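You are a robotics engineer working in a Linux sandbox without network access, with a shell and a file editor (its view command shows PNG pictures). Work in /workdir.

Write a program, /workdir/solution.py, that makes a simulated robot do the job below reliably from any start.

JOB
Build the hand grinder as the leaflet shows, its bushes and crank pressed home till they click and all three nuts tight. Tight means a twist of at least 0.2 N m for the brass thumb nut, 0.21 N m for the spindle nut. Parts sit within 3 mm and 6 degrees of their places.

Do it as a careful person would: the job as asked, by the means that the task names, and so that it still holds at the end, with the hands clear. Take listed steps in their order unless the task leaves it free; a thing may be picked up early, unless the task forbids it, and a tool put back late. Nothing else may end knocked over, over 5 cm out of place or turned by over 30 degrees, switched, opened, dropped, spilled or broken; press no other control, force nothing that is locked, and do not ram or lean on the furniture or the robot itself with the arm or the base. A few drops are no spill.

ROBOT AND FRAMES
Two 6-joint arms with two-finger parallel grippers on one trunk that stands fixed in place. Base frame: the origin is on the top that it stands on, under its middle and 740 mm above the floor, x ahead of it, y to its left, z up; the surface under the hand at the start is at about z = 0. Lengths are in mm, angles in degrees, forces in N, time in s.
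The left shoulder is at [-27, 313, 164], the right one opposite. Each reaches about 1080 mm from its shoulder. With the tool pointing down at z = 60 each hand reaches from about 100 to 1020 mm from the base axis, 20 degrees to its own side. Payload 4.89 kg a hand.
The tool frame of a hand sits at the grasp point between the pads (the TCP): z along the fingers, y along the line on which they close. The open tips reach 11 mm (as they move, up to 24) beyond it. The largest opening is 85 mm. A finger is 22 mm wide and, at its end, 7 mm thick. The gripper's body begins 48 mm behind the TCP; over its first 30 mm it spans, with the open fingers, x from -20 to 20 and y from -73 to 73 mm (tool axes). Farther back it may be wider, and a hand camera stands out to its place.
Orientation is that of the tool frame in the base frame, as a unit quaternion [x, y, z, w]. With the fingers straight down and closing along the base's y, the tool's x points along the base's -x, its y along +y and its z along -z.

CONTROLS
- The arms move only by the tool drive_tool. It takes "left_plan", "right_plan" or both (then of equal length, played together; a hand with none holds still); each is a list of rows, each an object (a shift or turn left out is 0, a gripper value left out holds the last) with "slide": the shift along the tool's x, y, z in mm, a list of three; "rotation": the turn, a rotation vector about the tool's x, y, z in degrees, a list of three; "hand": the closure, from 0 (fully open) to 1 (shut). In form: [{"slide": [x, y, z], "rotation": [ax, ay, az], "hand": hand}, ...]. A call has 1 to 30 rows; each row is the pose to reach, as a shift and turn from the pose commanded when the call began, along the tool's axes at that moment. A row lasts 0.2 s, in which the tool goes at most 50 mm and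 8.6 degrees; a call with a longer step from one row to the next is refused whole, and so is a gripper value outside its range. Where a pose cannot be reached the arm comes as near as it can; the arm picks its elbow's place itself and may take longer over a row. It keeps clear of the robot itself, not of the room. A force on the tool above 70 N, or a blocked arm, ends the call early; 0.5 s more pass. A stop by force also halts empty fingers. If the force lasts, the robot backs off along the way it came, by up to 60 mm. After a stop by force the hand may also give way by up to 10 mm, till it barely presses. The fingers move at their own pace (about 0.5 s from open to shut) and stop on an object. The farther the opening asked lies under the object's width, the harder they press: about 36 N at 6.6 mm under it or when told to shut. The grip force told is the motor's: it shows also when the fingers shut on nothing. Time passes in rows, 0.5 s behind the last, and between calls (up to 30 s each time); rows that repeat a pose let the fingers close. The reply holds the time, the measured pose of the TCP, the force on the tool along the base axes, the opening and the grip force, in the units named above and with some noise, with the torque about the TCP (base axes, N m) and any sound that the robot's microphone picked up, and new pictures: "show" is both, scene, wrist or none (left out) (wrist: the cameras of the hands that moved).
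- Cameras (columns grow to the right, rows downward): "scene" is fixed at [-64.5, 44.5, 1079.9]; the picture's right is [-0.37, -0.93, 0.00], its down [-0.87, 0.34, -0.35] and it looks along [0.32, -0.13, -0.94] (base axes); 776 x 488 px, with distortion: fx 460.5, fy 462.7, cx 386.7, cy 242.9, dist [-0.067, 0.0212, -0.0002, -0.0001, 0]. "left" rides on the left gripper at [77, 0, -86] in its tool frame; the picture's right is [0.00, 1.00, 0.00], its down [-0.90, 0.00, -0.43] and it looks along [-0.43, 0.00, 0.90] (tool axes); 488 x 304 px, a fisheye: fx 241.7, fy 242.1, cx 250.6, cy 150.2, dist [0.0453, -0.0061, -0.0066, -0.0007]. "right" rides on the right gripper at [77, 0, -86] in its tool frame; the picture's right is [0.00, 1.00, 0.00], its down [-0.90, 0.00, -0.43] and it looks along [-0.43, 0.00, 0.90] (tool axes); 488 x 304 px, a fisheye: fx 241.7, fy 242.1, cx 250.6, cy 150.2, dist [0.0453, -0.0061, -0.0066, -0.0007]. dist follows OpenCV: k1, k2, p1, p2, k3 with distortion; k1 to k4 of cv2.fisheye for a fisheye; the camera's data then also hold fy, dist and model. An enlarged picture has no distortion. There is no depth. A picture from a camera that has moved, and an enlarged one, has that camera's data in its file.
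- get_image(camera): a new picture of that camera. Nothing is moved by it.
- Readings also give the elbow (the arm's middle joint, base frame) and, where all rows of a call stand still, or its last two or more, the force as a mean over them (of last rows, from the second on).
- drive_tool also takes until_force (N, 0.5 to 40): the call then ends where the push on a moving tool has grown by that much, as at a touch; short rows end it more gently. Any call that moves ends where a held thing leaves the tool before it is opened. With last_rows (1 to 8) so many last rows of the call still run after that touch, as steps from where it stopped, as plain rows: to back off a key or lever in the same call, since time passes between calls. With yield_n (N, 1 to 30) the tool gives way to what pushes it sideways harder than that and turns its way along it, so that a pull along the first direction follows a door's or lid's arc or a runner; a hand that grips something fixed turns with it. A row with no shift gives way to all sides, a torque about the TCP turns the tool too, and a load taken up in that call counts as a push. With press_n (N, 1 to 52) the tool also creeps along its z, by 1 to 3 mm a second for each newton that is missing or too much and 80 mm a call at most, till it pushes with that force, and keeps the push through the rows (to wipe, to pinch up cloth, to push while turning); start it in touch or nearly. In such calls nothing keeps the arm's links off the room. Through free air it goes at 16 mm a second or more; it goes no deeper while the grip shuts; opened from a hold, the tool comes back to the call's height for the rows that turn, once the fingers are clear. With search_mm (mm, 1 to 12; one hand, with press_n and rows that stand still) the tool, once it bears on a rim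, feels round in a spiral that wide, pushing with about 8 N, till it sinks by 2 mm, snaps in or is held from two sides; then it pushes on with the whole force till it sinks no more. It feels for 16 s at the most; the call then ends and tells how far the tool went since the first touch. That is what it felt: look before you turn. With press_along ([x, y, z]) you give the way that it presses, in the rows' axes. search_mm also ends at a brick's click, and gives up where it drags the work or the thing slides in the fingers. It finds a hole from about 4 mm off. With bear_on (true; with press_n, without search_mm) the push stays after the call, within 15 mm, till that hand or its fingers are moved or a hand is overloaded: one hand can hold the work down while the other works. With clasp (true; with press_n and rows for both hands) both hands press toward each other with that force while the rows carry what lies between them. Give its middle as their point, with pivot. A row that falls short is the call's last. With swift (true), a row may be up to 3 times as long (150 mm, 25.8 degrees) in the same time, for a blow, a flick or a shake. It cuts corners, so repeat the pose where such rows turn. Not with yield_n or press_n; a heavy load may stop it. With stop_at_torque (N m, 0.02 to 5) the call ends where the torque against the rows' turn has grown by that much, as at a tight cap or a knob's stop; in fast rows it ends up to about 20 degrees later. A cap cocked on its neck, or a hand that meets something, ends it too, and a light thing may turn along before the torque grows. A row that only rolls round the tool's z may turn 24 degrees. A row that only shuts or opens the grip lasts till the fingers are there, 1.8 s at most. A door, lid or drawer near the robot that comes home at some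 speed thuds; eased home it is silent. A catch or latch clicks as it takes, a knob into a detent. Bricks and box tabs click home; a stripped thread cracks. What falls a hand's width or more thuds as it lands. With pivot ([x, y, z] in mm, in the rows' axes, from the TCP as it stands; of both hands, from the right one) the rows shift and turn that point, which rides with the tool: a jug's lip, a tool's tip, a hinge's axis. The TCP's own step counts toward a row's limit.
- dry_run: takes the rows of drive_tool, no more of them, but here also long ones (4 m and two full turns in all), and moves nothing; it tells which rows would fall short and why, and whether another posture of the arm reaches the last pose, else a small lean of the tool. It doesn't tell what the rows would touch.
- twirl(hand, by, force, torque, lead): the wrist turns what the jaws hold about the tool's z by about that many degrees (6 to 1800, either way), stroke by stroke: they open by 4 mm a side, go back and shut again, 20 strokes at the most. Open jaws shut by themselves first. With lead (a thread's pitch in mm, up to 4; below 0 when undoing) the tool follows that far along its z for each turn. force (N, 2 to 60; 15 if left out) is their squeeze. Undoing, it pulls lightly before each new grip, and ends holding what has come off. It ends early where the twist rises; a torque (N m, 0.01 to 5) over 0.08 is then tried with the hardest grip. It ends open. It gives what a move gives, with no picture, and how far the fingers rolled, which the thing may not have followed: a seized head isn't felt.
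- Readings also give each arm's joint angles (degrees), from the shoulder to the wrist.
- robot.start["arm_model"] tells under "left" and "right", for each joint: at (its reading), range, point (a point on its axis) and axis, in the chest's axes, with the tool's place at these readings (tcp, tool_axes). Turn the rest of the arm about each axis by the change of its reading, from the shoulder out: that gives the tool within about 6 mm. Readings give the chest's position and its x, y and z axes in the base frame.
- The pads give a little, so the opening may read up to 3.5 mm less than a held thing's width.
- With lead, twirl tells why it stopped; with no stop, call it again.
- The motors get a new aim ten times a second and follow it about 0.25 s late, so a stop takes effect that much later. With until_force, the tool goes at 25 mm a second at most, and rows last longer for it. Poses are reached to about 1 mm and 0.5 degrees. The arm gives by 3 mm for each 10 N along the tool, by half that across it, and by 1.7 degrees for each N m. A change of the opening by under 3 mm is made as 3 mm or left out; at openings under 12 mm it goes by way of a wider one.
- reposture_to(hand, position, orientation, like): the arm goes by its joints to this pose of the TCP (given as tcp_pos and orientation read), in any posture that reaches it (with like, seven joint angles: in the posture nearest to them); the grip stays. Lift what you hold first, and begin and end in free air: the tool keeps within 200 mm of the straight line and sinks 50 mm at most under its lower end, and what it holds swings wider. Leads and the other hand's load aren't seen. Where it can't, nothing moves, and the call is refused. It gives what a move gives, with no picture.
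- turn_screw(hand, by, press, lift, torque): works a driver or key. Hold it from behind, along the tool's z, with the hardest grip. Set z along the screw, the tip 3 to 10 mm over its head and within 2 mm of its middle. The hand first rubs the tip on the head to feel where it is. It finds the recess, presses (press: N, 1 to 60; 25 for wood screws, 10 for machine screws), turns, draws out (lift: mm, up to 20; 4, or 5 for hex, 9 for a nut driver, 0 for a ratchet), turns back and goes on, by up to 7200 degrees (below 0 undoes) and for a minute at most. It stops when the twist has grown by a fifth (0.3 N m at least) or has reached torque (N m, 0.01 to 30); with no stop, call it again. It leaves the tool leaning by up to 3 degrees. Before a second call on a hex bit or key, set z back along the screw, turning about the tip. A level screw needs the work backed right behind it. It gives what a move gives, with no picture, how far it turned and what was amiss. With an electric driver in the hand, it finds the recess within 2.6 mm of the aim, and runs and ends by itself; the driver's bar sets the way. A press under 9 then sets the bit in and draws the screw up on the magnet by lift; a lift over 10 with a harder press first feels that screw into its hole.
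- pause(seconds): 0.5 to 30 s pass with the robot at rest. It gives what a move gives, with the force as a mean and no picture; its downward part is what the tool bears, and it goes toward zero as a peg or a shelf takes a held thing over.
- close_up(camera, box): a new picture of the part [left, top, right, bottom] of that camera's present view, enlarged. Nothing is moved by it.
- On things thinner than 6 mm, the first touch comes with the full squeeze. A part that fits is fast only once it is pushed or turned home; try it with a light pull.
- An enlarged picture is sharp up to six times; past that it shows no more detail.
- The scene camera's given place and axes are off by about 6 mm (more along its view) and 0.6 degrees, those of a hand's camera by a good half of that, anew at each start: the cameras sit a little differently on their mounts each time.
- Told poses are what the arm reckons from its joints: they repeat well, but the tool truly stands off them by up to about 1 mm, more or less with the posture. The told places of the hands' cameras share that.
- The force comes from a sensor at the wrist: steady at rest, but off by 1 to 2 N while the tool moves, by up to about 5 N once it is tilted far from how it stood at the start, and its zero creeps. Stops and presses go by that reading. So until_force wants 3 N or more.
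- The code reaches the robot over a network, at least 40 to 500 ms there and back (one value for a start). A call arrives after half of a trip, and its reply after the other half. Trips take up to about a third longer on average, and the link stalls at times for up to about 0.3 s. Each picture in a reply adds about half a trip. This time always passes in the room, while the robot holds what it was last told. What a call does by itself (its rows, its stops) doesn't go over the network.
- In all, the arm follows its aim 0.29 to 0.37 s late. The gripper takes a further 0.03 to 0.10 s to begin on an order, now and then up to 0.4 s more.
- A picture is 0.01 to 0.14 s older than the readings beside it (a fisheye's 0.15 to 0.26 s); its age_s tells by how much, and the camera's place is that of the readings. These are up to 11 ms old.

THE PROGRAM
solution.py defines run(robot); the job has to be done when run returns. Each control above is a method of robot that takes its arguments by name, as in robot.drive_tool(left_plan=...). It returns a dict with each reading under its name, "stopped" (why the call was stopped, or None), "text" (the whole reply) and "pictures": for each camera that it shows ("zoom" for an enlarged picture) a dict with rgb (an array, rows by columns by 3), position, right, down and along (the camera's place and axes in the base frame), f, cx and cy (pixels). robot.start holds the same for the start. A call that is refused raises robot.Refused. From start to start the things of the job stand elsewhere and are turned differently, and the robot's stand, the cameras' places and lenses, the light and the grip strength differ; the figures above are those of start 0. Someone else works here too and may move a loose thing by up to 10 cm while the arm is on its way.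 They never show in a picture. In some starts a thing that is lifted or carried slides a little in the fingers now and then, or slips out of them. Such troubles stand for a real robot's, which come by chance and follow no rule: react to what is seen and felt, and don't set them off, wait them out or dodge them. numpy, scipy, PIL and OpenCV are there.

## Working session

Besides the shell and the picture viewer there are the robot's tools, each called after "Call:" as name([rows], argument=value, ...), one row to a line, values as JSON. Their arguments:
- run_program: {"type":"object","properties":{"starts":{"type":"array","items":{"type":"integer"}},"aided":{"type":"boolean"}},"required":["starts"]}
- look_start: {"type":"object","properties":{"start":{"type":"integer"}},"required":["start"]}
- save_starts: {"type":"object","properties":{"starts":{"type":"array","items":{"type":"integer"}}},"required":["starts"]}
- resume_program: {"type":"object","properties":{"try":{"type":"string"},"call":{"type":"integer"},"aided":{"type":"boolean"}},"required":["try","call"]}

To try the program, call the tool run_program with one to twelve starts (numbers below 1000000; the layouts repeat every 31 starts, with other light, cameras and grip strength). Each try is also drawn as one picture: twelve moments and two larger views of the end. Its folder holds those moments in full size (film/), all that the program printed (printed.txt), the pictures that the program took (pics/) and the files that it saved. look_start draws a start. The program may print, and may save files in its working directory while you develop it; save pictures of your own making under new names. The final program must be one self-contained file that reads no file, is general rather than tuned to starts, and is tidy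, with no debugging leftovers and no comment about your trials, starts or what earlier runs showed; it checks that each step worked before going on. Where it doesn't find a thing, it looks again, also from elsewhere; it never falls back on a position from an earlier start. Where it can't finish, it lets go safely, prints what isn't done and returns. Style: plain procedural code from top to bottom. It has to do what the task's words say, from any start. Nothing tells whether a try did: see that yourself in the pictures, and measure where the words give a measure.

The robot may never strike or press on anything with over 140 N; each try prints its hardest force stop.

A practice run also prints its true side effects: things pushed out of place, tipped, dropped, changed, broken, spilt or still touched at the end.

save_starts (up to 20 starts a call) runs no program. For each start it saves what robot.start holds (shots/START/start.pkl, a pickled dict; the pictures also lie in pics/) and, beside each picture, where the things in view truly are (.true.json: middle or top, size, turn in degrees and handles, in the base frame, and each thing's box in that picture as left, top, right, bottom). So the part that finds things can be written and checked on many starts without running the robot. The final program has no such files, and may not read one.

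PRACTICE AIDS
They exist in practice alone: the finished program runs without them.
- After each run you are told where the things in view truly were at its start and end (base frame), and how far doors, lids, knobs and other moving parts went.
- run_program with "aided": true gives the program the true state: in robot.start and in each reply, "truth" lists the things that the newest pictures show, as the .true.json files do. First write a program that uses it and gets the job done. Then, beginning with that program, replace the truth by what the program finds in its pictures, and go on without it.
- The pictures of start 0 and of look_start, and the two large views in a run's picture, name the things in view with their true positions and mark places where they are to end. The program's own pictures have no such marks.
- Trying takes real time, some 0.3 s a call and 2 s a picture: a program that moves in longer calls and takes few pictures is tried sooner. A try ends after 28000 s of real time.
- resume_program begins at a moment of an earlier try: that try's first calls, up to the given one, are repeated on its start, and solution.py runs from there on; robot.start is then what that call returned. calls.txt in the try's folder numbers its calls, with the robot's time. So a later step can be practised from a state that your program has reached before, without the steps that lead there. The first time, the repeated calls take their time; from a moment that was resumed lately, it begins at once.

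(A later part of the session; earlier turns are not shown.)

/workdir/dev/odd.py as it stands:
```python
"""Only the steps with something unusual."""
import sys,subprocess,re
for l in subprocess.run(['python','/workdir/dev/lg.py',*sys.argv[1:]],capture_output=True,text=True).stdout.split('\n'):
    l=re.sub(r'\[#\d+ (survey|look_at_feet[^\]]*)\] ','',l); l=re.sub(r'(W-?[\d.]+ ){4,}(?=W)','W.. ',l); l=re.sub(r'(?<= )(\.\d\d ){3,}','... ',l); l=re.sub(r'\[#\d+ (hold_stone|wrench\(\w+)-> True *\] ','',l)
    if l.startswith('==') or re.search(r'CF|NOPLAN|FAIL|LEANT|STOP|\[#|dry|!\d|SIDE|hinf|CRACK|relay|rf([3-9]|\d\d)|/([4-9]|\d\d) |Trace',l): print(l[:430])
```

Call:
run_program(starts=[93,94,96,97,98,100,103,105,107,108,109,112], aided=true)

```text
start 93: the program ran to its end; ended at 1883 s after 825 calls; force stops 0; side effects: none; picture: runs/047_start93/film.png
truly, at the start (base frame, mm): grinder bed middle [183.0, -56.0, 49.0], turned -39.0 degrees; drive gear middle [493.0, 325.0, 46.0], turned -108.0 degrees; double gear middle [424.0, 228.0, 31.0], turned 98.0 degrees; pinion spindle middle [138.0, 141.0, 56.0], turned -151.0 degrees; spacer pillar middle [369.0, -212.0, 50.0], turned -95.0 degrees; spacer pillar middle [364.0, -267.0, 50.0], turned -95.0 degrees; bridge bar middle [401.0, -52.0, 5.0], turned -83.0 degrees; steel flange middle [95.0, -240.0, 4.0], turned 23.0 degrees; small grindstone middle [201.0, -385.0, 8.0], turned 163.0 degrees; steel flange middle [166.0, -491.0, 4.0], turned 168.0 degrees; tool rest middle [573.0, -434.0, 42.0], turned -68.0 degrees; bronze bush middle [193.0, 125.0, 11.0], turned -21.0 degrees; bronze bush middle [232.0, 198.0, 11.0], turned 125.0 degrees; bronze bush middle [215.0, 286.0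, 11.0], turned -158.0 degrees; brass thumb nut middle [250.0, -218.0, 7.0], turned -86.0 degrees; brass thumb nut middle [439.0, -410.0, 7.0], turned 80.0 degrees
truly, at the end (base frame, mm): grinder bed middle [183.0, -56.0, 49.0], turned -38.0 degrees; drive gear middle [152.0, -21.0, 66.0], turned -66.0 degrees; double gear middle [189.0, -49.0, 54.0], turned 82.0 degrees; pinion spindle middle [225.0, -78.0, 76.0], turned -8.0 degrees; spacer pillar middle [261.0, -106.0, 43.0], turned -110.0 degrees; spacer pillar middle [116.0, 7.0, 43.0], turned -73.0 degrees; bridge bar middle [189.0, -50.0, 76.0], turned -38.0 degrees; steel flange middle [202.0, -121.0, 66.0], turned 61.0 degrees; small grindstone middle [201.0, -385.0, 8.0], turned 163.0 degrees; steel flange middle [166.0, -491.0, 4.0], turned 168.0 degrees; tool rest middle [573.0, -434.0, 42.0], turned -68.0 degrees; brass thumb nut middle [261.0, -106.0, 88.0], turned -99.0 degrees; brass thumb nut middle [116.0, 7.0, 88.0], turned 113.0 degrees; spindle nut middle [450.0, -498.0, 8.0], turned -148.0 degrees; hand crank middle [351.0, -400.0, 50.0], turned 85.0 degrees; battery cell middle [325.0, -815.0, 26.0], turned 90.0 degrees
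DROP bush(261.4,169.1,22.7 t0.1 y12)s0.20
forced DROP pinion(219.2,-54.9,61.2 t0.1 y-8)s0.71
forced DROP drive gear(238.3,8.6,61.0 t0.1 y-44)s0.78
forced DROP flange(217.3,-94.8,166.7 t0.2 y33)s0.78
Stopped: the flange can't be put down. Not done: flange, stone, flange, spindle nut, tool rest, crank.
todo 6 robot 1883s real 2434s cpu 418s pics 167

start 94: the program ran to its end; ended at 2323 s after 963 calls; force stops 0; side effects: none; picture: runs/047_start94/film.png
truly, at the start (base frame, mm): grinder bed middle [168.0, -128.0, 49.0], turned 19.0 degrees; drive gear middle [231.0, 67.0, 46.0], turned -4.0 degrees; double gear middle [324.0, 101.0, 34.0], turned -78.0 degrees; pinion spindle middle [234.0, -248.0, 56.0], turned -130.0 degrees; spacer pillar middle [448.0, -298.0, 50.0], turned -90.0 degrees; spacer pillar middle [448.0, -353.0, 50.0], turned -90.0 degrees; bridge bar middle [420.0, -150.0, 5.0], turned -90.0 degrees; steel flange middle [353.0, -104.0, 4.0], turned 52.0 degrees; small grindstone middle [270.0, -457.0, 8.0], turned -4.0 degrees; steel flange middle [327.0, -345.0, 4.0], turned 63.0 degrees; tool rest middle [263.0, -632.0, 42.0], turned -115.0 degrees; bronze bush middle [202.0, -8.0, 11.0], turned 133.0 degrees; bronze bush middle [286.0, 231.0, 11.0], turned -69.0 degrees; bronze bush middle [488.0, 200.0, 11.0], turned 138.0 degrees; brass thumb nut middle [542.0, -413.0, 7.0], turned 25.0 degrees; brass thumb nut middle [341.0, -427.0, 7.0], turned 163.0 degrees
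truly, at the end (base frame, mm): grinder bed middle [167.0, -128.0, 49.0], turned 19.0 degrees; drive gear middle [121.0, -135.0, 66.0], turned 148.0 degrees; double gear middle [165.0, -120.0, 54.0], turned -40.0 degrees; pinion spindle middle [208.0, -105.0, 76.0], turned 97.0 degrees; bridge bar middle [164.0, -120.0, 76.0], turned -161.0 degrees; small grindstone middle [208.0, -106.0, 99.0], turned -74.0 degrees; steel flange middle [208.0, -106.0, 111.0], turned -23.0 degrees; tool rest middle [222.0, -147.0, 57.0], turned 19.0 degrees; brass thumb nut middle [77.0, -149.0, 88.0], turned 101.0 degrees; brass thumb nut middle [252.0, -90.0, 88.0], turned 175.0 degrees; spindle nut middle [208.0, -105.0, 122.0], turned -22.0 degrees; hand crank middle [102.0, -141.0, 126.0], turned 18.0 degrees; gear block middle [400.0, 120.0, 12.0], turned -90.0 degrees
forced DROP bush(206.2,-24.8,32.0 t0.1 y-7)s0.65
forced DROP double gear(137.2,66.9,21.1 t0.2 y-72)s0.92
forced DROP bridge(236.5,-156.2,128.5 t0.1 y40)s0.90
forced DROP stone(245.6,-266.1,21.3 t0.4 y41)s0.80
forced DROP crank(270.6,-259.0,22.0 t0.3 y-130)s0.71
todo 0 robot 2323s real 3061s cpu 469s pics 173

start 96: the program ran to its end; ended at 2061 s after 866 calls; force stops 0; side effects: none; picture: runs/047_start96/film.png
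truly, at the start (base frame, mm): grinder bed middle [287.0, -31.0, 49.0], turned 70.0 degrees; drive gear middle [353.0, 362.0, 46.0], turned 75.0 degrees; double gear middle [90.0, 204.0, 34.0], turned 27.0 degrees; pinion spindle middle [208.0, 165.0, 56.0], turned 167.0 degrees; spacer pillar middle [465.0, -233.0, 50.0], turned -93.0 degrees; spacer pillar middle [462.0, -288.0, 50.0], turned -93.0 degrees; bridge bar middle [456.0, -70.0, 5.0], turned -86.0 degrees; steel flange middle [348.0, -210.0, 4.0], turned 46.0 degrees; small grindstone middle [340.0, -385.0, 8.0], turned -3.0 degrees; steel flange middle [247.0, -313.0, 4.0], turned 72.0 degrees; tool rest middle [420.0, -518.0, 42.0], turned -168.0 degrees; bronze bush middle [547.0, 224.0, 11.0], turned -51.0 degrees; bronze bush middle [187.0, 294.0, 11.0], turned 169.0 degrees; bronze bush middle [134.0, 46.0, 11.0], turned 98.0 degrees; brass thumb nut middle [92.0, -31.0, 7.0], turned -119.0 degrees; brass thumb nut middle [275.0, -238.0, 7.0], turned 67.0 degrees
truly, at the end (base frame, mm): grinder bed middle [286.0, -31.0, 49.0], turned 69.0 degrees; drive gear middle [262.0, -71.0, 66.0], turned 40.0 degrees; double gear middle [278.0, -28.0, 54.0], turned -88.0 degrees; pinion spindle middle [294.0, 15.0, 76.0], turned 119.0 degrees; spacer pillar middle [310.0, 58.0, 43.0], turned -53.0 degrees; spacer pillar middle [245.0, -115.0, 43.0], turned -40.0 degrees; bridge bar middle [278.0, -28.0, 76.0], turned -111.0 degrees; small grindstone middle [294.0, 15.0, 99.0], turned 71.0 degrees; steel flange middle [294.0, 15.0, 111.0], turned 100.0 degrees; tool rest middle [335.0, -1.0, 57.0], turned -111.0 degrees; brass thumb nut middle [310.0, 58.0, 88.0], turned -128.0 degrees; brass thumb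 nut middle [246.0, -114.0, 88.0], turned 53.0 degrees; spindle nut middle [294.0, 15.0, 122.0], turned 0.0 degrees; hand crank middle [255.0, -89.0, 126.0], turned 70.0 degrees; peg block middle [459.0, -333.0, 18.0], turned -93.0 degrees; gear block middle [399.0, 253.0, 12.0], turned -97.0 degrees
forced DROP bush(268.6,79.3,55.2 t0.2 y-11)s0.73
forced DROP pillar(299.5,-134.9,56.3 t0.3 y31)s0.72
forced DROP thumb nut(262.4,-223.3,23.5 t0.0 y3)s0.93
forced DROP spindle nut(272.2,17.6,162.6 t0.1 y35)s0.97
todo 0 robot 2061s real 2854s cpu 389s pics 164

start 97: the program ran to its end; ended at 2373 s after 872 calls; force stops 0; side effects: none; picture: runs/047_start97/film.png
truly, at the start (base frame, mm): grinder bed middle [205.0, -48.0, 49.0], turned 78.0 degrees; drive gear middle [163.0, 214.0, 46.0], turned 107.0 degrees; double gear middle [521.0, 187.0, 34.0], turned 11.0 degrees; pinion spindle middle [323.0, -90.0, 56.0], turned 98.0 degrees; spacer pillar middle [439.0, -375.0, 50.0], turned -90.0 degrees; spacer pillar middle [439.0, -430.0, 50.0], turned -90.0 degrees; bridge bar middle [460.0, -196.0, 5.0], turned 93.0 degrees; steel flange middle [356.0, -318.0, 4.0], turned -113.0 degrees; small grindstone middle [274.0, -560.0, 8.0], turned 142.0 degrees; steel flange middle [258.0, -240.0, 4.0], turned -29.0 degrees; tool rest middle [529.0, -535.0, 42.0], turned 176.0 degrees; bronze bush middle [316.0, 10.0, 11.0], turned 53.0 degrees; bronze bush middle [317.0, 161.0, 11.0], turned 6.0 degrees; bronze bush middle [174.0, 125.0, 11.0], turned -136.0 degrees; brass thumb nut middle [109.0, -274.0, 7.0], turned 71.0 degrees; brass thumb nut middle [589.0, -465.0, 7.0], turned 149.0 degrees
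truly, at the end (base frame, mm): grinder bed middle [204.0, -48.0, 49.0], turned 78.0 degrees; drive gear middle [186.0, -91.0, 66.0], turned -15.0 degrees; double gear middle [195.0, -45.0, 54.0], turned 38.0 degrees; pinion spindle middle [205.0, -1.0, 76.0], turned -141.0 degrees; spacer pillar middle [176.0, -136.0, 43.0], turned -28.0 degrees; bridge bar middle [195.0, -46.0, 76.0], turned 78.0 degrees; steel flange middle [204.0, 0.0, 111.0], turned 44.0 degrees; small grindstone middle [204.0, 0.0, 99.0], turned -15.0 degrees; tool rest middle [248.0, -10.0, 57.0], turned 78.0 degrees; bronze bush middle [205.0, -1.0, 27.0], turned 26.0 degrees; brass thumb nut middle [214.0, 44.0, 88.0], turned 73.0 degrees; brass thumb nut middle [176.0, -136.0, 88.0], turned 37.0 degrees; spindle nut middle [205.0, -1.0, 122.0], turned -36.0 degrees; hand crank middle [182.0, -110.0, 126.0], turned 77.0 degrees; battery cell middle [375.0, -915.0, 26.0], turned 90.0 degrees; battery cell middle [375.0, -970.0, 26.0], turned 90.0 degrees
forced DROP bush(209.2,-82.8,53.3 t0.4 y-53)s0.64
forced DROP pillar(331.2,-217.4,22.1 t0.3 y35)s0.69
forced DROP thumb nut(254.0,-202.3,42.3 t4.4 y-33)s0.87
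forced DROP spindle nut(248.2,-74.2,103.6 t0.1 y55)s0.94
todo 0 robot 2373s real 2900s cpu 411s pics 164

start 98: the program ran to its end; ended at 2298 s after 1014 calls; force stops 0; side effects: none; picture: runs/047_start98/film.png
truly, at the start (base frame, mm): grinder bed middle [174.0, 181.0, 49.0], turned -27.0 degrees; drive gear middle [133.0, 537.0, 46.0], turned -112.0 degrees; double gear middle [319.0, 614.0, 34.0], turned -162.0 degrees; pinion spindle middle [496.0, 311.0, 12.0], turned -69.0 degrees; spacer pillar middle [376.0, -18.0, 50.0], turned -72.0 degrees; spacer pillar middle [394.0, -70.0, 50.0], turned -72.0 degrees; bridge bar middle [423.0, 177.0, 5.0], turned -98.0 degrees; steel flange middle [129.0, -248.0, 4.0], turned -107.0 degrees; small grindstone middle [66.0, -113.0, 8.0], turned -120.0 degrees; steel flange middle [543.0, -194.0, 4.0], turned -118.0 degrees; tool rest middle [172.0, 15.0, 42.0], turned 143.0 degrees; bronze bush middle [266.0, 347.0, 11.0], turned 30.0 degrees; bronze bush middle [295.0, 493.0, 11.0], turned -112.0 degrees; bronze bush middle [362.0, 133.0, 11.0], turned 38.0 degrees; brass thumb nut middle [266.0, -51.0, 7.0], turned -97.0 degrees; brass thumb nut middle [364.0, -302.0, 7.0], turned 137.0 degrees
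truly, at the end (base frame, mm): grinder bed middle [180.0, 150.0, 49.0], turned -18.0 degrees; drive gear middle [139.0, 173.0, 66.0], turned 171.0 degrees; double gear middle [183.0, 159.0, 54.0], turned -113.0 degrees; pinion spindle middle [226.0, 145.0, 76.0], turned 67.0 degrees; spacer pillar middle [95.0, 187.0, 43.0], turned -44.0 degrees; spacer pillar middle [270.0, 131.0, 43.0], turned -74.0 degrees; bridge bar middle [182.0, 159.0, 76.0], turned -18.0 degrees; small grindstone middle [226.0, 145.0, 99.0], turned -153.0 degrees; steel flange middle [226.0, 145.0, 111.0], turned -46.0 degrees; tool rest middle [213.0, 103.0, 57.0], turned 162.0 degrees; brass thumb nut middle [270.0, 131.0, 88.0], turned -116.0 degrees; brass thumb nut middle [95.0, 187.0, 88.0], turned -168.0 degrees; spindle nut middle [226.0, 145.0, 122.0], turned 89.0 degrees; hand crank middle [120.0, 179.0, 126.0], turned -19.0 degrees; peg block middle [408.0, -113.0, 18.0], turned -72.0 degrees; regulator knob middle [255.0, 895.0, 10.0], turned -90.0 degrees
forced DROP pinion(230.2,123.5,80.7 t6.5 y-31)s0.79
forced DROP drive gear(133.7,-6.6,80.8 t0.2 y-22)s0.72
forced DROP flange(244.7,30.1,32.2 t0.2 y-12)s0.82
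forced DROP tool rest(179.1,29.8,23.3 t0.0 y-34)s0.87
todo 0 robot 2298s real 2909s cpu 446s pics 184

start 100: the program ran to its end; ended at 3160 s after 1262 calls; force stops 0; side effects: none; picture: runs/047_start100/film.png
truly, at the start (base frame, mm): grinder bed middle [246.0, 105.0, 49.0], turned -89.0 degrees; drive gear middle [198.0, 534.0, 46.0], turned 159.0 degrees; double gear middle [389.0, 388.0, 40.0], turned -77.0 degrees; pinion spindle middle [222.0, 300.0, 56.0], turned 36.0 degrees; spacer pillar middle [374.0, -155.0, 50.0], turned -102.0 degrees; spacer pillar middle [362.0, -209.0, 50.0], turned -102.0 degrees; bridge bar middle [382.0, 133.0, 5.0], turned -113.0 degrees; steel flange middle [175.0, -129.0, 4.0], turned 151.0 degrees; small grindstone middle [246.0, -76.0, 8.0], turned 9.0 degrees; steel flange middle [179.0, -231.0, 4.0], turned -79.0 degrees; tool rest middle [455.0, -261.0, 42.0], turned 149.0 degrees; bronze bush middle [273.0, 389.0, 11.0], turned 9.0 degrees; bronze bush middle [23.0, 243.0, 11.0], turned -34.0 degrees; bronze bush middle [292.0, 294.0, 11.0], turned 146.0 degrees; brass thumb nut middle [375.0, -24.0, 7.0], turned 114.0 degrees; brass thumb nut middle [74.0, 120.0, 7.0], turned -132.0 degrees
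truly, at the end (base frame, mm): grinder bed middle [246.0, 105.0, 49.0], turned -89.0 degrees; drive gear middle [254.0, 151.0, 66.0], turned 158.0 degrees; double gear middle [255.0, 105.0, 54.0], turned -8.0 degrees; pinion spindle middle [255.0, 59.0, 76.0], turned 83.0 degrees; spacer pillar middle [254.0, 197.0, 43.0], turned -87.0 degrees; spacer pillar middle [256.0, 13.0, 43.0], turned -102.0 degrees; bridge bar middle [255.0, 104.0, 76.0], turned -89.0 degrees; steel flange middle [256.0, 59.0, 87.0], turned 31.0 degrees; small grindstone middle [256.0, 59.0, 99.0], turned -139.0 degrees; steel flange middle [256.0, 59.0, 111.0], turned 131.0 degrees; tool rest middle [211.0, 58.0, 57.0], turned 91.0 degrees; bronze bush middle [254.0, 151.0, 27.0], turned -19.0 degrees; bronze bush middle [255.0, 59.0, 27.0], turned 67.0 degrees; brass thumb nut middle [256.0, 13.0, 88.0], turned 94.0 degrees; brass thumb nut middle [254.0, 197.0, 88.0], turned -153.0 degrees; spindle nut middle [255.0, 59.0, 122.0], turned 14.0 degrees
forced DROP bush(277.1,98.8,53.3 t0.2 y-36)s0.90
forced DROP double gear(321.2,173.5,32.8 t0.3 y-89)s0.94
forced DROP bridge(362.9,103.7,22.1 t0.1 y72)s0.91
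forced DROP stone(236.3,-57.9,31.8 t0.0 y2)s0.84
forced DROP crank(342.5,28.2,66.6 t0.2 y46)s0.75
todo 0 robot 3160s real 3495s cpu 581s pics 249

start 103: the program ran to its end; ended at 2048 s after 875 calls; force stops 0; side effects: none; picture: runs/047_start103/film.png
truly, at the start (base frame, mm): grinder bed middle [251.0, -68.0, 49.0], turned -88.0 degrees; drive gear middle [431.0, 332.0, 46.0], turned 179.0 degrees; double gear middle [123.0, 241.0, 34.0], turned 94.0 degrees; pinion spindle middle [258.0, 97.0, 56.0], turned 87.0 degrees; spacer pillar middle [364.0, -219.0, 50.0], turned -93.0 degrees; spacer pillar middle [361.0, -273.0, 50.0], turned -93.0 degrees; bridge bar middle [352.0, -69.0, 5.0], turned -88.0 degrees; steel flange middle [426.0, -62.0, 4.0], turned 163.0 degrees; small grindstone middle [283.0, -492.0, 8.0], turned -87.0 degrees; steel flange middle [155.0, -146.0, 4.0], turned -127.0 degrees; tool rest middle [226.0, -222.0, 42.0], turned -143.0 degrees; bronze bush middle [79.0, -46.0, 11.0], turned 133.0 degrees; bronze bush middle [136.0, 129.0, 11.0], turned -93.0 degrees; bronze bush middle [211.0, 78.0, 11.0], turned -176.0 degrees; brass thumb nut middle [441.0, -294.0, 7.0], turned 6.0 degrees; brass thumb nut middle [77.0, -203.0, 7.0], turned -55.0 degrees
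truly, at the end (base frame, mm): grinder bed middle [250.0, -68.0, 49.0], turned -87.0 degrees; drive gear middle [257.0, -22.0, 66.0], turned 66.0 degrees; double gear middle [260.0, -68.0, 54.0], turned -176.0 degrees; pinion spindle middle [261.0, -114.0, 76.0], turned -43.0 degrees; spacer pillar middle [264.0, -160.0, 43.0], turned -63.0 degrees; spacer pillar middle [255.0, 24.0, 43.0], turned -46.0 degrees; bridge bar middle [259.0, -67.0, 76.0], turned -88.0 degrees; steel flange middle [262.0, -114.0, 111.0], turned 50.0 degrees; small grindstone middle [262.0, -114.0, 99.0], turned -155.0 degrees; tool rest middle [218.0, -116.0, 57.0], turned -87.0 degrees; brass thumb nut middle [255.0, 24.0, 88.0], turned 19.0 degrees; brass thumb nut middle [263.0, -160.0, 88.0], turned -72.0 degrees; spindle nut middle [261.0, -114.0, 122.0], turned 50.0 degrees; hand crank middle [256.0, -2.0, 126.0], turned -87.0 degrees; gear block middle [350.0, 220.0, 12.0], turned -90.0 degrees; peg block middle [359.0, -318.0, 18.0], turned -93.0 degrees
forced DROP pinion(209.6,13.8,31.5 t0.2 y-11)s0.77
forced DROP drive gear(277.1,-7.4,95.6 t0.3 y-83)s0.69
forced DROP flange(161.9,-142.7,24.2 t0.1 y7)s0.75
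forced DROP tool rest(226.5,-210.0,22.9 t0.0 y44)s0.68
todo 0 robot 2048s real 2753s cpu 380s pics 161

start 105: the program ran to its end; ended at 2370 s after 934 calls; force stops 0; side effects: none; picture: runs/047_start105/film.png
truly, at the start (base frame, mm): grinder bed middle [290.0, 30.0, 49.0], turned 91.0 degrees; drive gear middle [355.0, 532.0, 46.0], turned 150.0 degrees; double gear middle [555.0, 402.0, 34.0], turned 173.0 degrees; pinion spindle middle [309.0, 234.0, 56.0], turned -105.0 degrees; spacer pillar middle [423.0, -125.0, 50.0], turned -89.0 degrees; spacer pillar middle [424.0, -180.0, 50.0], turned -89.0 degrees; bridge bar middle [398.0, 37.0, 5.0], turned -94.0 degrees; steel flange middle [170.0, -84.0, 4.0], turned -139.0 degrees; small grindstone middle [49.0, -163.0, 8.0], turned 101.0 degrees; steel flange middle [238.0, -270.0, 4.0], turned 58.0 degrees; tool rest middle [594.0, -326.0, 42.0], turned -47.0 degrees; bronze bush middle [231.0, 412.0, 11.0], turned 52.0 degrees; bronze bush middle [78.0, 249.0, 11.0], turned -88.0 degrees; bronze bush middle [148.0, 135.0, 11.0], turned -137.0 degrees; brass thumb nut middle [484.0, 47.0, 7.0], turned -20.0 degrees; brass thumb nut middle [141.0, 82.0, 7.0], turned 151.0 degrees
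truly, at the end (base frame, mm): grinder bed middle [289.0, 30.0, 49.0], turned 91.0 degrees; drive gear middle [281.0, -16.0, 66.0], turned -24.0 degrees; double gear middle [280.0, 29.0, 54.0], turned -157.0 degrees; pinion spindle middle [279.0, 75.0, 76.0], turned -14.0 degrees; spacer pillar middle [279.0, 121.0, 43.0], turned 62.0 degrees; spacer pillar middle [281.0, -62.0, 43.0], turned -73.0 degrees; bridge bar middle [280.0, 29.0, 76.0], turned -89.0 degrees; small grindstone middle [279.0, 75.0, 99.0], turned -90.0 degrees; steel flange middle [279.0, 76.0, 111.0], turned -113.0 degrees; tool rest middle [323.0, 77.0, 57.0], turned -89.0 degrees; bronze bush middle [279.0, 76.0, 27.0], turned -165.0 degrees; brass thumb nut middle [281.0, -62.0, 88.0], turned -85.0 degrees; brass thumb nut middle [278.0, 122.0, 88.0], turned 112.0 degrees; spindle nut middle [279.0, 75.0, 122.0], turned -147.0 degrees; hand crank middle [281.0, -36.0, 126.0], turned 90.0 degrees; gear block middle [400.0, 320.0, 12.0], turned -90.0 degrees
forced DROP bush(167.8,84.7,31.2 t0.1 y-17)s0.94
forced DROP pillar(337.6,55.9,80.6 t0.2 y22)s0.72
forced DROP thumb nut(258.3,127.9,126.7 t0.2 y14)s0.94
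forced DROP flange(184.0,-28.7,23.0 t0.2 y20)s0.86
todo 0 robot 2370s real 2964s cpu 419s pics 172

start 107: the program ran to its end; ended at 2670 s after 1042 calls; force stops 0; side effects: none; picture: runs/047_start107/film.png
truly, at the start (base frame, mm): grinder bed middle [311.0, 24.0, 49.0], turned -90.0 degrees; drive gear middle [524.0, 393.0, 46.0], turned 121.0 degrees; double gear middle [249.0, 395.0, 34.0], turned -79.0 degrees; pinion spindle middle [309.0, 552.0, 56.0], turned -34.0 degrees; spacer pillar middle [413.0, -127.0, 50.0], turned -85.0 degrees; spacer pillar middle [418.0, -182.0, 50.0], turned -85.0 degrees; bridge bar middle [415.0, 65.0, 5.0], turned -92.0 degrees; steel flange middle [173.0, 0.0, 4.0], turned -162.0 degrees; small grindstone middle [251.0, -254.0, 8.0], turned -9.0 degrees; steel flange middle [520.0, -234.0, 4.0], turned 148.0 degrees; tool rest middle [172.0, -137.0, 42.0], turned 112.0 degrees; bronze bush middle [132.0, 268.0, 11.0], turned -90.0 degrees; bronze bush middle [210.0, 136.0, 11.0], turned 119.0 degrees; bronze bush middle [77.0, 204.0, 11.0], turned 56.0 degrees; brass thumb nut middle [469.0, -13.0, 7.0], turned 22.0 degrees; brass thumb nut middle [521.0, -326.0, 7.0], turned -124.0 degrees
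truly, at the end (base frame, mm): grinder bed middle [310.0, 24.0, 49.0], turned -90.0 degrees; drive gear middle [319.0, 70.0, 66.0], turned -6.0 degrees; double gear middle [319.0, 24.0, 54.0], turned -20.0 degrees; pinion spindle middle [319.0, -23.0, 76.0], turned 4.0 degrees; spacer pillar middle [319.0, -69.0, 43.0], turned -130.0 degrees; spacer pillar middle [319.0, 115.0, 43.0], turned -41.0 degrees; bridge bar middle [319.0, 24.0, 76.0], turned -90.0 degrees; steel flange middle [319.0, -23.0, 87.0], turned -41.0 degrees; small grindstone middle [319.0, -23.0, 99.0], turned -156.0 degrees; steel flange middle [319.0, -23.0, 111.0], turned -31.0 degrees; tool rest middle [275.0, -22.0, 57.0], turned 90.0 degrees; bronze bush middle [319.0, -22.0, 27.0], turned 79.0 degrees; brass thumb nut middle [319.0, -68.0, 88.0], turned -5.0 degrees; brass thumb nut middle [319.0, 116.0, 88.0], turned -91.0 degrees; spindle nut middle [319.0, -23.0, 122.0], turned 83.0 degrees; hand crank middle [319.0, 89.0, 126.0], turned -91.0 degrees
forced DROP bush(296.2,20.9,53.7 t0.4 y-0)s0.68
forced DROP double gear(320.3,25.3,88.3 t0.2 y60)s0.85
forced DROP bridge(379.1,47.1,80.3 t0.1 y89)s0.87
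forced DROP stone(293.0,-155.7,22.4 t0.3 y0)s0.82
forced DROP crank(351.8,49.2,127.4 t0.2 y77)s0.77
todo 0 robot 2670s real 3155s cpu 434s pics 186

start 108: the program ran to its end; ended at 2025 s after 896 calls; force stops 0; side effects: none; picture: runs/047_start108/film.png
truly, at the start (base frame, mm): grinder bed middle [292.0, 139.0, 49.0], turned -87.0 degrees; drive gear middle [427.0, 567.0, 46.0], turned 169.0 degrees; double gear middle [304.0, 583.0, 34.0], turned -80.0 degrees; pinion spindle middle [184.0, 188.0, 56.0], turned 113.0 degrees; spacer pillar middle [441.0, -60.0, 50.0], turned -92.0 degrees; spacer pillar middle [439.0, -115.0, 50.0], turned -92.0 degrees; bridge bar middle [428.0, 92.0, 5.0], turned 117.0 degrees; steel flange middle [279.0, 339.0, 4.0], turned -101.0 degrees; small grindstone middle [182.0, 50.0, 8.0], turned -110.0 degrees; steel flange middle [24.0, 78.0, 4.0], turned 8.0 degrees; tool rest middle [303.0, -256.0, 42.0], turned 126.0 degrees; bronze bush middle [153.0, 287.0, 11.0], turned -94.0 degrees; bronze bush middle [446.0, 264.0, 11.0], turned 59.0 degrees; bronze bush middle [199.0, 361.0, 11.0], turned -77.0 degrees; brass thumb nut middle [150.0, 133.0, 7.0], turned 126.0 degrees; brass thumb nut middle [365.0, -296.0, 7.0], turned 15.0 degrees
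truly, at the end (base frame, mm): grinder bed middle [291.0, 139.0, 49.0], turned -87.0 degrees; drive gear middle [297.0, 186.0, 66.0], turned -56.0 degrees; double gear middle [301.0, 140.0, 54.0], turned -125.0 degrees; pinion spindle middle [303.0, 94.0, 76.0], turned -53.0 degrees; spacer pillar middle [306.0, 48.0, 43.0], turned -58.0 degrees; bridge bar middle [301.0, 139.0, 76.0], turned 94.0 degrees; small grindstone middle [302.0, 94.0, 99.0], turned 14.0 degrees; steel flange middle [303.0, 94.0, 111.0], turned -109.0 degrees; tool rest middle [259.0, 91.0, 57.0], turned 93.0 degrees; brass thumb nut middle [306.0, 48.0, 88.0], turned 111.0 degrees; brass thumb nut middle [295.0, 232.0, 88.0], turned 44.0 degrees; spindle nut middle [303.0, 94.0, 122.0], turned -36.0 degrees; hand crank middle [296.0, 205.0, 126.0], turned -87.0 degrees; peg block middle [438.0, -160.0, 18.0], turned -92.0 degrees
forced DROP pinion(244.8,142.2,31.8 t0.3 y-17)s0.63
forced DROP drive gear(332.5,197.8,65.7 t0.2 y-121)s0.71
DROP flange(216.5,284.8,22.0 t0.1 y6)s0.73
forced DROP tool rest(268.1,-36.6,22.2 t0.1 y103)s0.67
todo 0 robot 2025s real 2863s cpu 389s pics 162

start 109: the program ran to its end; ended at 2733 s after 1066 calls; force stops 0; side effects: none; picture: runs/047_start109/film.png
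truly, at the start (base frame, mm): grinder bed middle [299.0, 35.0, 49.0], turned -102.0 degrees; drive gear middle [378.0, 495.0, 46.0], turned 83.0 degrees; double gear middle [575.0, 410.0, 34.0], turned -117.0 degrees; pinion spindle middle [337.0, 275.0, 56.0], turned -88.0 degrees; spacer pillar middle [447.0, -173.0, 50.0], turned -91.0 degrees; spacer pillar middle [446.0, -228.0, 50.0], turned -91.0 degrees; bridge bar middle [424.0, 74.0, 5.0], turned 98.0 degrees; steel flange middle [182.0, -183.0, 4.0], turned -49.0 degrees; small grindstone middle [272.0, -315.0, 8.0], turned -142.0 degrees; steel flange middle [171.0, 134.0, 4.0], turned -91.0 degrees; tool rest middle [300.0, -218.0, 42.0], turned -32.0 degrees; bronze bush middle [247.0, 319.0, 11.0], turned -161.0 degrees; brass thumb nut middle [252.0, 244.0, 7.0], turned -34.0 degrees; spindle nut middle [254.0, -122.0, 8.0], turned -13.0 degrees; hand crank middle [444.0, -362.0, 50.0], turned 89.0 degrees; leaflet middle [615.0, 118.0, 133.0], turned -88.0 degrees
truly, at the end (base frame, mm): grinder bed middle [298.0, 36.0, 49.0], turned -102.0 degrees; drive gear middle [316.0, 79.0, 66.0], turned -144.0 degrees; double gear middle [307.0, 33.0, 54.0], turned -80.0 degrees; pinion spindle middle [296.0, -11.0, 76.0], turned 22.0 degrees; spacer pillar middle [287.0, -56.0, 43.0], turned -133.0 degrees; bridge bar middle [306.0, 34.0, 76.0], turned 77.0 degrees; steel flange middle [296.0, -11.0, 111.0], turned 180.0 degrees; small grindstone middle [296.0, -11.0, 99.0], turned 90.0 degrees; tool rest middle [253.0, -2.0, 57.0], turned -103.0 degrees; bronze bush middle [296.0, -11.0, 27.0], turned -147.0 degrees; brass thumb nut middle [287.0, -56.0, 88.0], turned -98.0 degrees; brass thumb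 nut middle [326.0, 123.0, 88.0], turned 173.0 degrees; spindle nut middle [296.0, -11.0, 122.0], turned 126.0 degrees; hand crank middle [320.0, 97.0, 126.0], turned -103.0 degrees; peg block middle [445.0, -273.0, 18.0], turned -91.0 degrees
forced DROP bush(165.8,46.9,21.8 t0.2 y7)s0.68
forced DROP double gear(351.6,154.0,94.7 t0.2 y-31)s0.91
forced DROP bridge(414.3,56.2,22.7 t0.1 y95)s0.84
DROP thumb nut(287.4,-56.6,104.6 t0.1 y-27)s0.89
forced DROP stone(232.0,-78.0,109.7 t0.5 y-10)s0.83
forced DROP crank(413.5,10.4,22.5 t0.3 y42)s0.76
todo 0 robot 2732s real 3296s cpu 466s pics 188

start 112: the program ran to its end; ended at 3211 s after 1190 calls; force stops 0; side effects: none; picture: runs/047_start112/film.png
truly, at the start (base frame, mm): grinder bed middle [190.0, 18.0, 49.0], turned -173.0 degrees; drive gear middle [528.0, 262.0, 46.0], turned 20.0 degrees; double gear middle [421.0, 53.0, 34.0], turned -36.0 degrees; pinion spindle middle [345.0, -68.0, 56.0], turned -52.0 degrees; spacer pillar middle [443.0, -232.0, 50.0], turned -90.0 degrees; spacer pillar middle [444.0, -287.0, 50.0], turned -90.0 degrees; bridge bar middle [197.0, -164.0, 5.0], turned 173.0 degrees; steel flange middle [282.0, -336.0, 4.0], turned -32.0 degrees; small grindstone middle [390.0, -562.0, 8.0], turned -121.0 degrees; steel flange middle [602.0, -417.0, 4.0], turned -53.0 degrees; tool rest middle [300.0, -258.0, 42.0], turned 72.0 degrees; bronze bush middle [170.0, -88.0, 11.0], turned 24.0 degrees; bronze bush middle [227.0, 187.0, 11.0], turned -41.0 degrees; bronze bush middle [280.0, 205.0, 11.0], turned 34.0 degrees; brass thumb nut middle [238.0, -467.0, 7.0], turned 79.0 degrees; brass thumb nut middle [463.0, -73.0, 7.0], turned 67.0 degrees
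truly, at the end (base frame, mm): grinder bed middle [190.0, 17.0, 49.0], turned -173.0 degrees; drive gear middle [237.0, 14.0, 66.0], turned -44.0 degrees; double gear middle [191.0, 8.0, 54.0], turned 53.0 degrees; pinion spindle middle [145.0, 3.0, 76.0], turned -101.0 degrees; spacer pillar middle [99.0, -3.0, 43.0], turned -150.0 degrees; spacer pillar middle [282.0, 19.0, 43.0], turned -53.0 degrees; bridge bar middle [191.0, 8.0, 76.0], turned -173.0 degrees; small grindstone middle [145.0, 2.0, 99.0], turned -118.0 degrees; steel flange middle [145.0, 2.0, 111.0], turned -11.0 degrees; tool rest middle [140.0, 46.0, 57.0], turned -173.0 degrees; brass thumb nut middle [282.0, 19.0, 88.0], turned 82.0 degrees; brass thumb nut middle [100.0, -3.0, 88.0], turned 45.0 degrees; spindle nut middle [145.0, 3.0, 122.0], turned 26.0 degrees; hand crank middle [256.0, 16.0, 126.0], turned -173.0 degrees; gear block middle [400.0, 220.0, 12.0], turned -90.0 degrees; peg block middle [444.0, -332.0, 18.0], turned -90.0 degrees
forced DROP bush(145.4,3.0,53.5 t0.3 y-8)s0.68
forced DROP double gear(191.4,9.8,88.2 t0.1 y37)s0.91
forced DROP bridge(206.7,-64.1,66.0 t0.3 y2)s0.85
forced DROP stone(221.4,-81.0,60.7 t0.1 y72)s0.94
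forced DROP crank(272.5,-153.8,21.7 t0.2 y-22)s0.74
todo 0 robot 3210s real 3583s cpu 516s pics 222
```

```bash
cd /workdir; n=$(grep -n "mount(flange" runs/047_start93/log.txt | head -1 | cut -d: -f1); sed -n "$n,\$p" runs/047_start93/log.txt | grep -v "measure(" | cut -c1-300 | head -50
```

```text
[687 1593s] mount(flange [46 0 83]) 
[687 1593s]  inspect(flange(94.4,-240.2,0.0 t0.0 y2)s0.85) 
[693 1602s]   confirm(2views flange(94.4,-240.2,0.0 t0.0 y2)s0.85) -> True flange(95.2,-240.0,0.2 t0.0 y0)s0.78 true[95.0, -240.0, 4.0] tilt0 yaw23.0 z[0.0, 8.0]  
[693 1602s]  inspect -> flange(95.2,-240.0,0.2 t0.0 y0)s0.78   
[693 1602s]  plan_move(flange(95.2,-240.0,0.2 t0.0 y0)s0.78 [24] 60 []) -> plan[left c57 w34 b24 pitch0 tool(95.2,-240.0,24.7 t180.0 y103)]   
[704 1626s]  take(flange(95.2,-240.0,0.2 t0.0 y0)s0.78 plan[left c57 w34 b24 pitch0 tool(95.2,-240.0,24.7 t180.0 y103)]) -> True gap 33.3 cpu4 
[705 1628s]  insert(left [46 0 83] 24) 
[707 1635s]    FORCED 20 
[707 1635s]  insert RAISED Slipped  
[707 1635s]  recover(left [24] 41) 
[707 1635s]  DROP flange(217.3,-94.8,166.7 t0.2 y33)s0.78 low 167 from bed 54 
[711 1640s]   restock([217, -95, 171] 130 [flange]) 
[729 1669s]    watch(60pts 285.00) -> 4views   
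[729 1669s]    take_stock(4views [217, -95, 171] 150 [flange]) -> [flange(214.2,-124.0,20.0 t0.0 y-3)s0.47]   
[729 1669s]   restock -> [flange(214.2,-124.0,20.0 t0.0 y-3)s0.47]  cpu4 
[730 1669s]  recover -> None [] cpu4 
[730 1669s]  inspect(flange(166.1,-491.9,0.0 t0.0 y-10)s0.64) 
[736 1680s]   confirm(2views flange(166.1,-491.9,0.0 t0.0 y-10)s0.64) -> True flange(166.3,-491.0,0.1 t0.0 y0)s0.82 true[166.0, -491.0, 4.0] tilt0 yaw168.0 z[0.0, 8.0]  
[736 1680s]  inspect -> flange(166.3,-491.0,0.1 t0.0 y0)s0.82   
[736 1680s]  plan_move(flange(166.3,-491.0,0.1 t0.0 y0)s0.82 [24] 60 []) -> plan[right c201 w34 b32 pitch50 tool(166.2,-502.0,24.7 t130.0 y90)]   
[740 1688s]    DRY  row 1 (row 1: the arm would meet the robot's body; short by 8.0 mm and 0.0 degrees; another posture of the arm reaches th 
[741 1688s]    DRY  row 1, 2, 3, 4, 5, 6, 7, 8, 9, 10, 11, 12, 13, 14, 15, 16, 17, 18, 19, 20, 21, 22, 23, 24, 25, 26, 27, 28 (row 1: the arm 
[742 1688s]    DRY  row 1 (row 1: the arm would meet the robot's body; short by 8.0 mm and 0.0 degrees; another posture of the arm reaches th 
[743 1688s]    DRY  row 1, 2, 3, 4, 5, 6, 7, 8, 9, 10, 11, 12, 13, 14, 15, 16, 17 (row 1: the arm would meet the robot's body; short by 6.0 m 
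[744 1688s]    DRY  row 1, 2 (row 1: the arm would meet the robot's body; short by 8.0 mm and 0.0 degrees; another posture of the arm reaches 
[744 1688s]   can_carry(flange(166.3,-491.0,0.1 t0.0 y0)s0.82 plan[right c201 w34 b32 pitch50 tool(166.2,-502.0,24.7 t130.0 y90)]) -> False  cpu24 
[744 1688s]  take(flange(166.3,-491.0,0.1 t0.0 y0)s0.82 plan[right c201 w34 b32 pitch50 tool(166.2,-502.0,24.7 t130.0 y90)]) -> False gap 46.5 cpu24 
[744 1688s]  inspect(flange(166.3,-491.0,0.1 t0.0 y0)s0.82) 
[750 1720s]   confirm(2views flange(166.3,-491.0,0.1 t0.0 y0)s0.82) -> True flange(166.3,-491.0,0.0 t0.0 y-0)s0.84 true[166.0, -491.0, 4.0] tilt0 yaw168.0 z[0.0, 8.0]  
[750 1720s]  inspect -> flange(166.3,-491.0,0.0 t0.0 y-0)s0.84   
[750 1720s]  plan_move(flange(166.3,-491.0,0.0 t0.0 y-0)s0.84 [24] 60 [[right (166.2,-502.0,24.7 t130.0 y90)]]) -> None   
[750 1720s]   plan_move(flange(166.3,-491.0,0.0 t0.0 y-0)s0.84 [48] 30 [[right (166.2,-502.0,24.7 t130.0 y90)]] 0) -> None   
[750 1720s]   plan_drag(flange(166.3,-491.0,0.0 t0.0 y-0)s0.84 [[right (166.2,-502.0,24.7 t130.0 y90)]]) -> None   
[750 1720s]  plan_relay(flange(166.3,-491.0,0.0 t0.0 y-0)s0.84 [[right (166.2,-502.0,24.7 t130.0 y90)]]) -> None  cpu5 
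[750 1720s]  move_neighbour(flange(166.3,-491.0,0.0 t0.0 y-0)s0.84) 
[750 1720s]  move_neighbour -> None   
[750 1720s]  restock([166, -491, 4] 130) 
[759 1737s]   watch(58pts 285.00) -> 3views   
[759 1737s]   take_stock(3views [166, -491, 4] 150 []) -> []   
[759 1737s]  restock -> []   
[759 1737s]  inspect(flange(166.3,-491.0,0.0 t0.0 y-0)s0.84) 
[765 1745s]   confirm(2views flange(166.3,-491.0,0.0 t0.0 y-0)s0.84) -> True flange(166.2,-491.0,-0.0 t0.0 y0)s0.84 true[166.0, -491.0, 4.0] tilt0 yaw168.0 z[0.0, 8.0]  
[765 1745s]  inspect -> flange(166.2,-491.0,-0.0 t0.0 y0)s0.84   
[765 1745s]  plan_move(flange(166.2,-491.0,-0.0 t0.0 y0)s0.84 [24] 60 []) -> None   
[765 1745s]   plan_move(flange(166.2,-491.0,-0.0 t0.0 y0)s0.84 [48] 30 [] 0) -> None   
[765 1745s]   plan_drag(flange(166.2,-491.0,-0.0 t0.0 y0)s0.84 []) -> None  cpu3 
[765 1745s]  plan_relay(flange(166.2,-491.0,-0.0 t0.0 y0)s0.84 []) -> None  cpu5 
[765 1745s]  move_neighbour(flange(166.2,-491.0,-0.0 t0.0 y0)s0.84) 
[765 1745s]  move_neighbour -> None   
[765 1745s]  restock([166, -491, 4] 130) 
```

```bash
cd /workdir && python dev/odd.py 047_start94 047_start96 047_start97 047_start98 047_start100 047_start103 047_start105 047_start107 047_start108 047_start109 047_start112 | sed -E 's/\[#[0-9]+ (DROP|recover|restock|set_down)[^]]*\]+[^]]*\]?/[\1]/g' | grep -E "==|CF|NOPLAN|FAIL|LEANT|STOP|can_carry|bring|relay|False|Trace" | cut -c1-330
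```

```text
== 047_start94
#261 439s double gear : .80 CT.92 Lc33 .80 [#285 insert RAISED Slipped] [DROP] 130 [double gear])] [recover]] ... CT.88/t125.5 NOPLAN NOPLAN Rc171p90 Rc171p90(relay) .70 [set_down] rf1/2 s-2.3 .77 CT.94/t32.4 Lc53p12 .73 .78 rf1/1 s0.3 ... h0.60 
== 047_start96
#408 676s bridge : .91 CT.86 Rc47 .28 TAKEFAIL#423 ... CT.81/t179.8 Lc48 .93 .77 rf1/0 s-0.1 ... h-0.68 
== 047_start97
#824 2258s crank : ... CT.73 Rc55 dry [#836 can_carry(crank(438.8,-545.6,21.9 t0.0 y-90)s0.73 plan[right c55 w18 b40 pitch0 tool(439.1,-585.6,80.3 t180.0 ] TAKEFAIL#836 ... CT.70 Rc75 .72 .82 rf0/0 s1.5 ... h2.08 snap 
== 047_start98
!1 .83 [#111 shift_bed() -> True bed(180.2,152.7,-0.0 t0.0 y-8)s0.87] .90 CT.75 Lc64p25 Lc64p25(relay) .93 [set_down] rf0/0 s-0.2 [#140 clear_shoulders() -> True  cpu15] 
#293 511s pinion : ... CT.78/t98.2 NOPLAN NOPLAN NOPLAN Lc45p143(relay) .68 [set_down] rf0/1 s-1.8 ... CT.79/t98.4 Rc144p62 .61 [#346 insert RAISED Slipped] [DROP] 130 [pinion])] [recover]] ... CT.83/t97.9 Rc135p50 ... SIDE rf0/1 s-0.1 ... h-0.30 
== 047_start100
.83 ... CT.52 Lc94p38 Lc94p38(relay) .87 [set_down] rf0/0 s0.2 ... CT.85 Lc52 Lc52(relay) .72 [set_down] rf2/1 s-2.0 [#142 clear_shoulders() -> True  cpu27] 
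#987 2518s tool rest : ... CF.44/t88.0 <tool rest 617.9,551.5,9.5 #994> ... CF.45/t86.4 <tool rest 617.1,551.6,9.0 #994> ... CF.66/t98.1 <tool rest 595.8,566.0,16.7 #1000> ... CF.43/t180.0 <tool rest 598.7,-351.3,83.8 #1009> ... CF.50/t180.0 <tool rest 609.1,-347.0,83.8 #1009> [restock])] .83 CT.70 Rc42 .85 .83 rf2/0 s-1.4 ... h
#1118 2813s crank : ... CT.75 Rc53 .69 [#1139 insert RAISED Slipped] [DROP] 130 [crank])] [recover] ... CT.70/t87.7 NOPLAN NOPLAN NOPLAN Rc69p90 Rc69p90(relay) .54 [set_down] rf1/1 s-0.5 ... CT.76/t90.7 NOPLAN NOPLAN NOPLAN Lc77p104 Lc77p104(relay) .51 [set_down] rf1/4 s-1.5
== 047_start103
== 047_start105
#89 169s bush : .84 CT.91 Lc71 .10 TAKEFAIL#104 ... CF0.78 <bush 142.5,100.4,22.0 #111> [restock] .85 CT.86 Rc74 .87 .83 rf1/1 s2.3 ... h2.45 snap 
== 047_start107
#456 885s bridge : .80 CT.87 Lc87 .93 [#475 insert RAISED Slipped] [DROP] 130 [bridge])] [recover] .81 CT.86 Rc182p50 dry [#506 can_carry(bridge(406.5,61.2,-0.0 t0.0 y-92)s0.86 plan[right c182 w32 b48 pitch50 tool(407.0,72.4,24.7 t130.0 y] TAKEFAIL#506 .80 CT.81 Lc187p50 ... SIDE rf0/0 s0.1 ... h-1.00 
#926 2405s crank : ... CT.77 Rc54 .73 [#947 insert RAISED Slipped] [DROP] 130 [crank])] !1 [recover] ... CT.70/t86.7 NOPLAN Lc164p76 Lc164p76(relay) .61 [set_down] rf0/0 s-0.2 ... CT.70/t21.3 Rc51p12 .69 .79 rf0/0 s1.1 ... h3.28 snap 
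== 047_start108
#544 1243s flange : dry .84 !1 CT.73 Rc63 .85 STOP#568(['stopped in row 4 (right hand): the held thing left the tool; the commanded pose is now t) [#568 insert RAISED Slipped] [DROP] 130 [flange])] [recover]
== 047_start109
#478 879s thumb nut : .89 CT.93 Rc55 .87 .83 rf1/0 s7.5 ... h7.06 ... h6.93 T T T ... h-0.46 ... h-0.81 T ... h-0.09 ... h-0.02 T ... h-0.30 ... h0.02 T ... h-0.53 [#564 tighten -> False  cpu8] ... CT.89 Lc67 .86 STOP#583(['stopped in row 4 (left hand): the held thing left the tool; the commanded pose is now th) [DROP]
#926 2423s crank : ... CT.76 Rc53 .75 [#945 insert RAISED Slipped] [DROP] 130 [crank])] [recover])] rf1/1 s-2.2 ... CT.71/t85.8 Rc156p62 .60 [#1013 bring(right [(316.8,78.6,97.5 t0.0 y77)] 32 27) -> None] [#1013 insert -> Non
== 047_start112
#82 155s bush : .86 CT.68 Rc70 .85 [#100 insert RAISED Slipped] [DROP], 4)]] w w [#115 press_home -> False] .88 CT.95 Lc72 .87 .83 rf1/1 s1.8 ... h1.85 snap 
#344 710s double gear : .85 CT.91 Lc34 .80 [#368 insert RAISED Slipped] [DROP] [restock])] [recover] cpu5] ... CT.93/t125.4 NOPLAN NOPLAN NOPLAN
#801 1962s thumb nut : .90 CT.94 Lc78p12 TAKEFAIL#810 !1 .89 CT.93 Rc86p25 .90 .81 rf0/1 s7.4 ... h7.69 ... h7.61 T T T T! ... h-0.11 
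```

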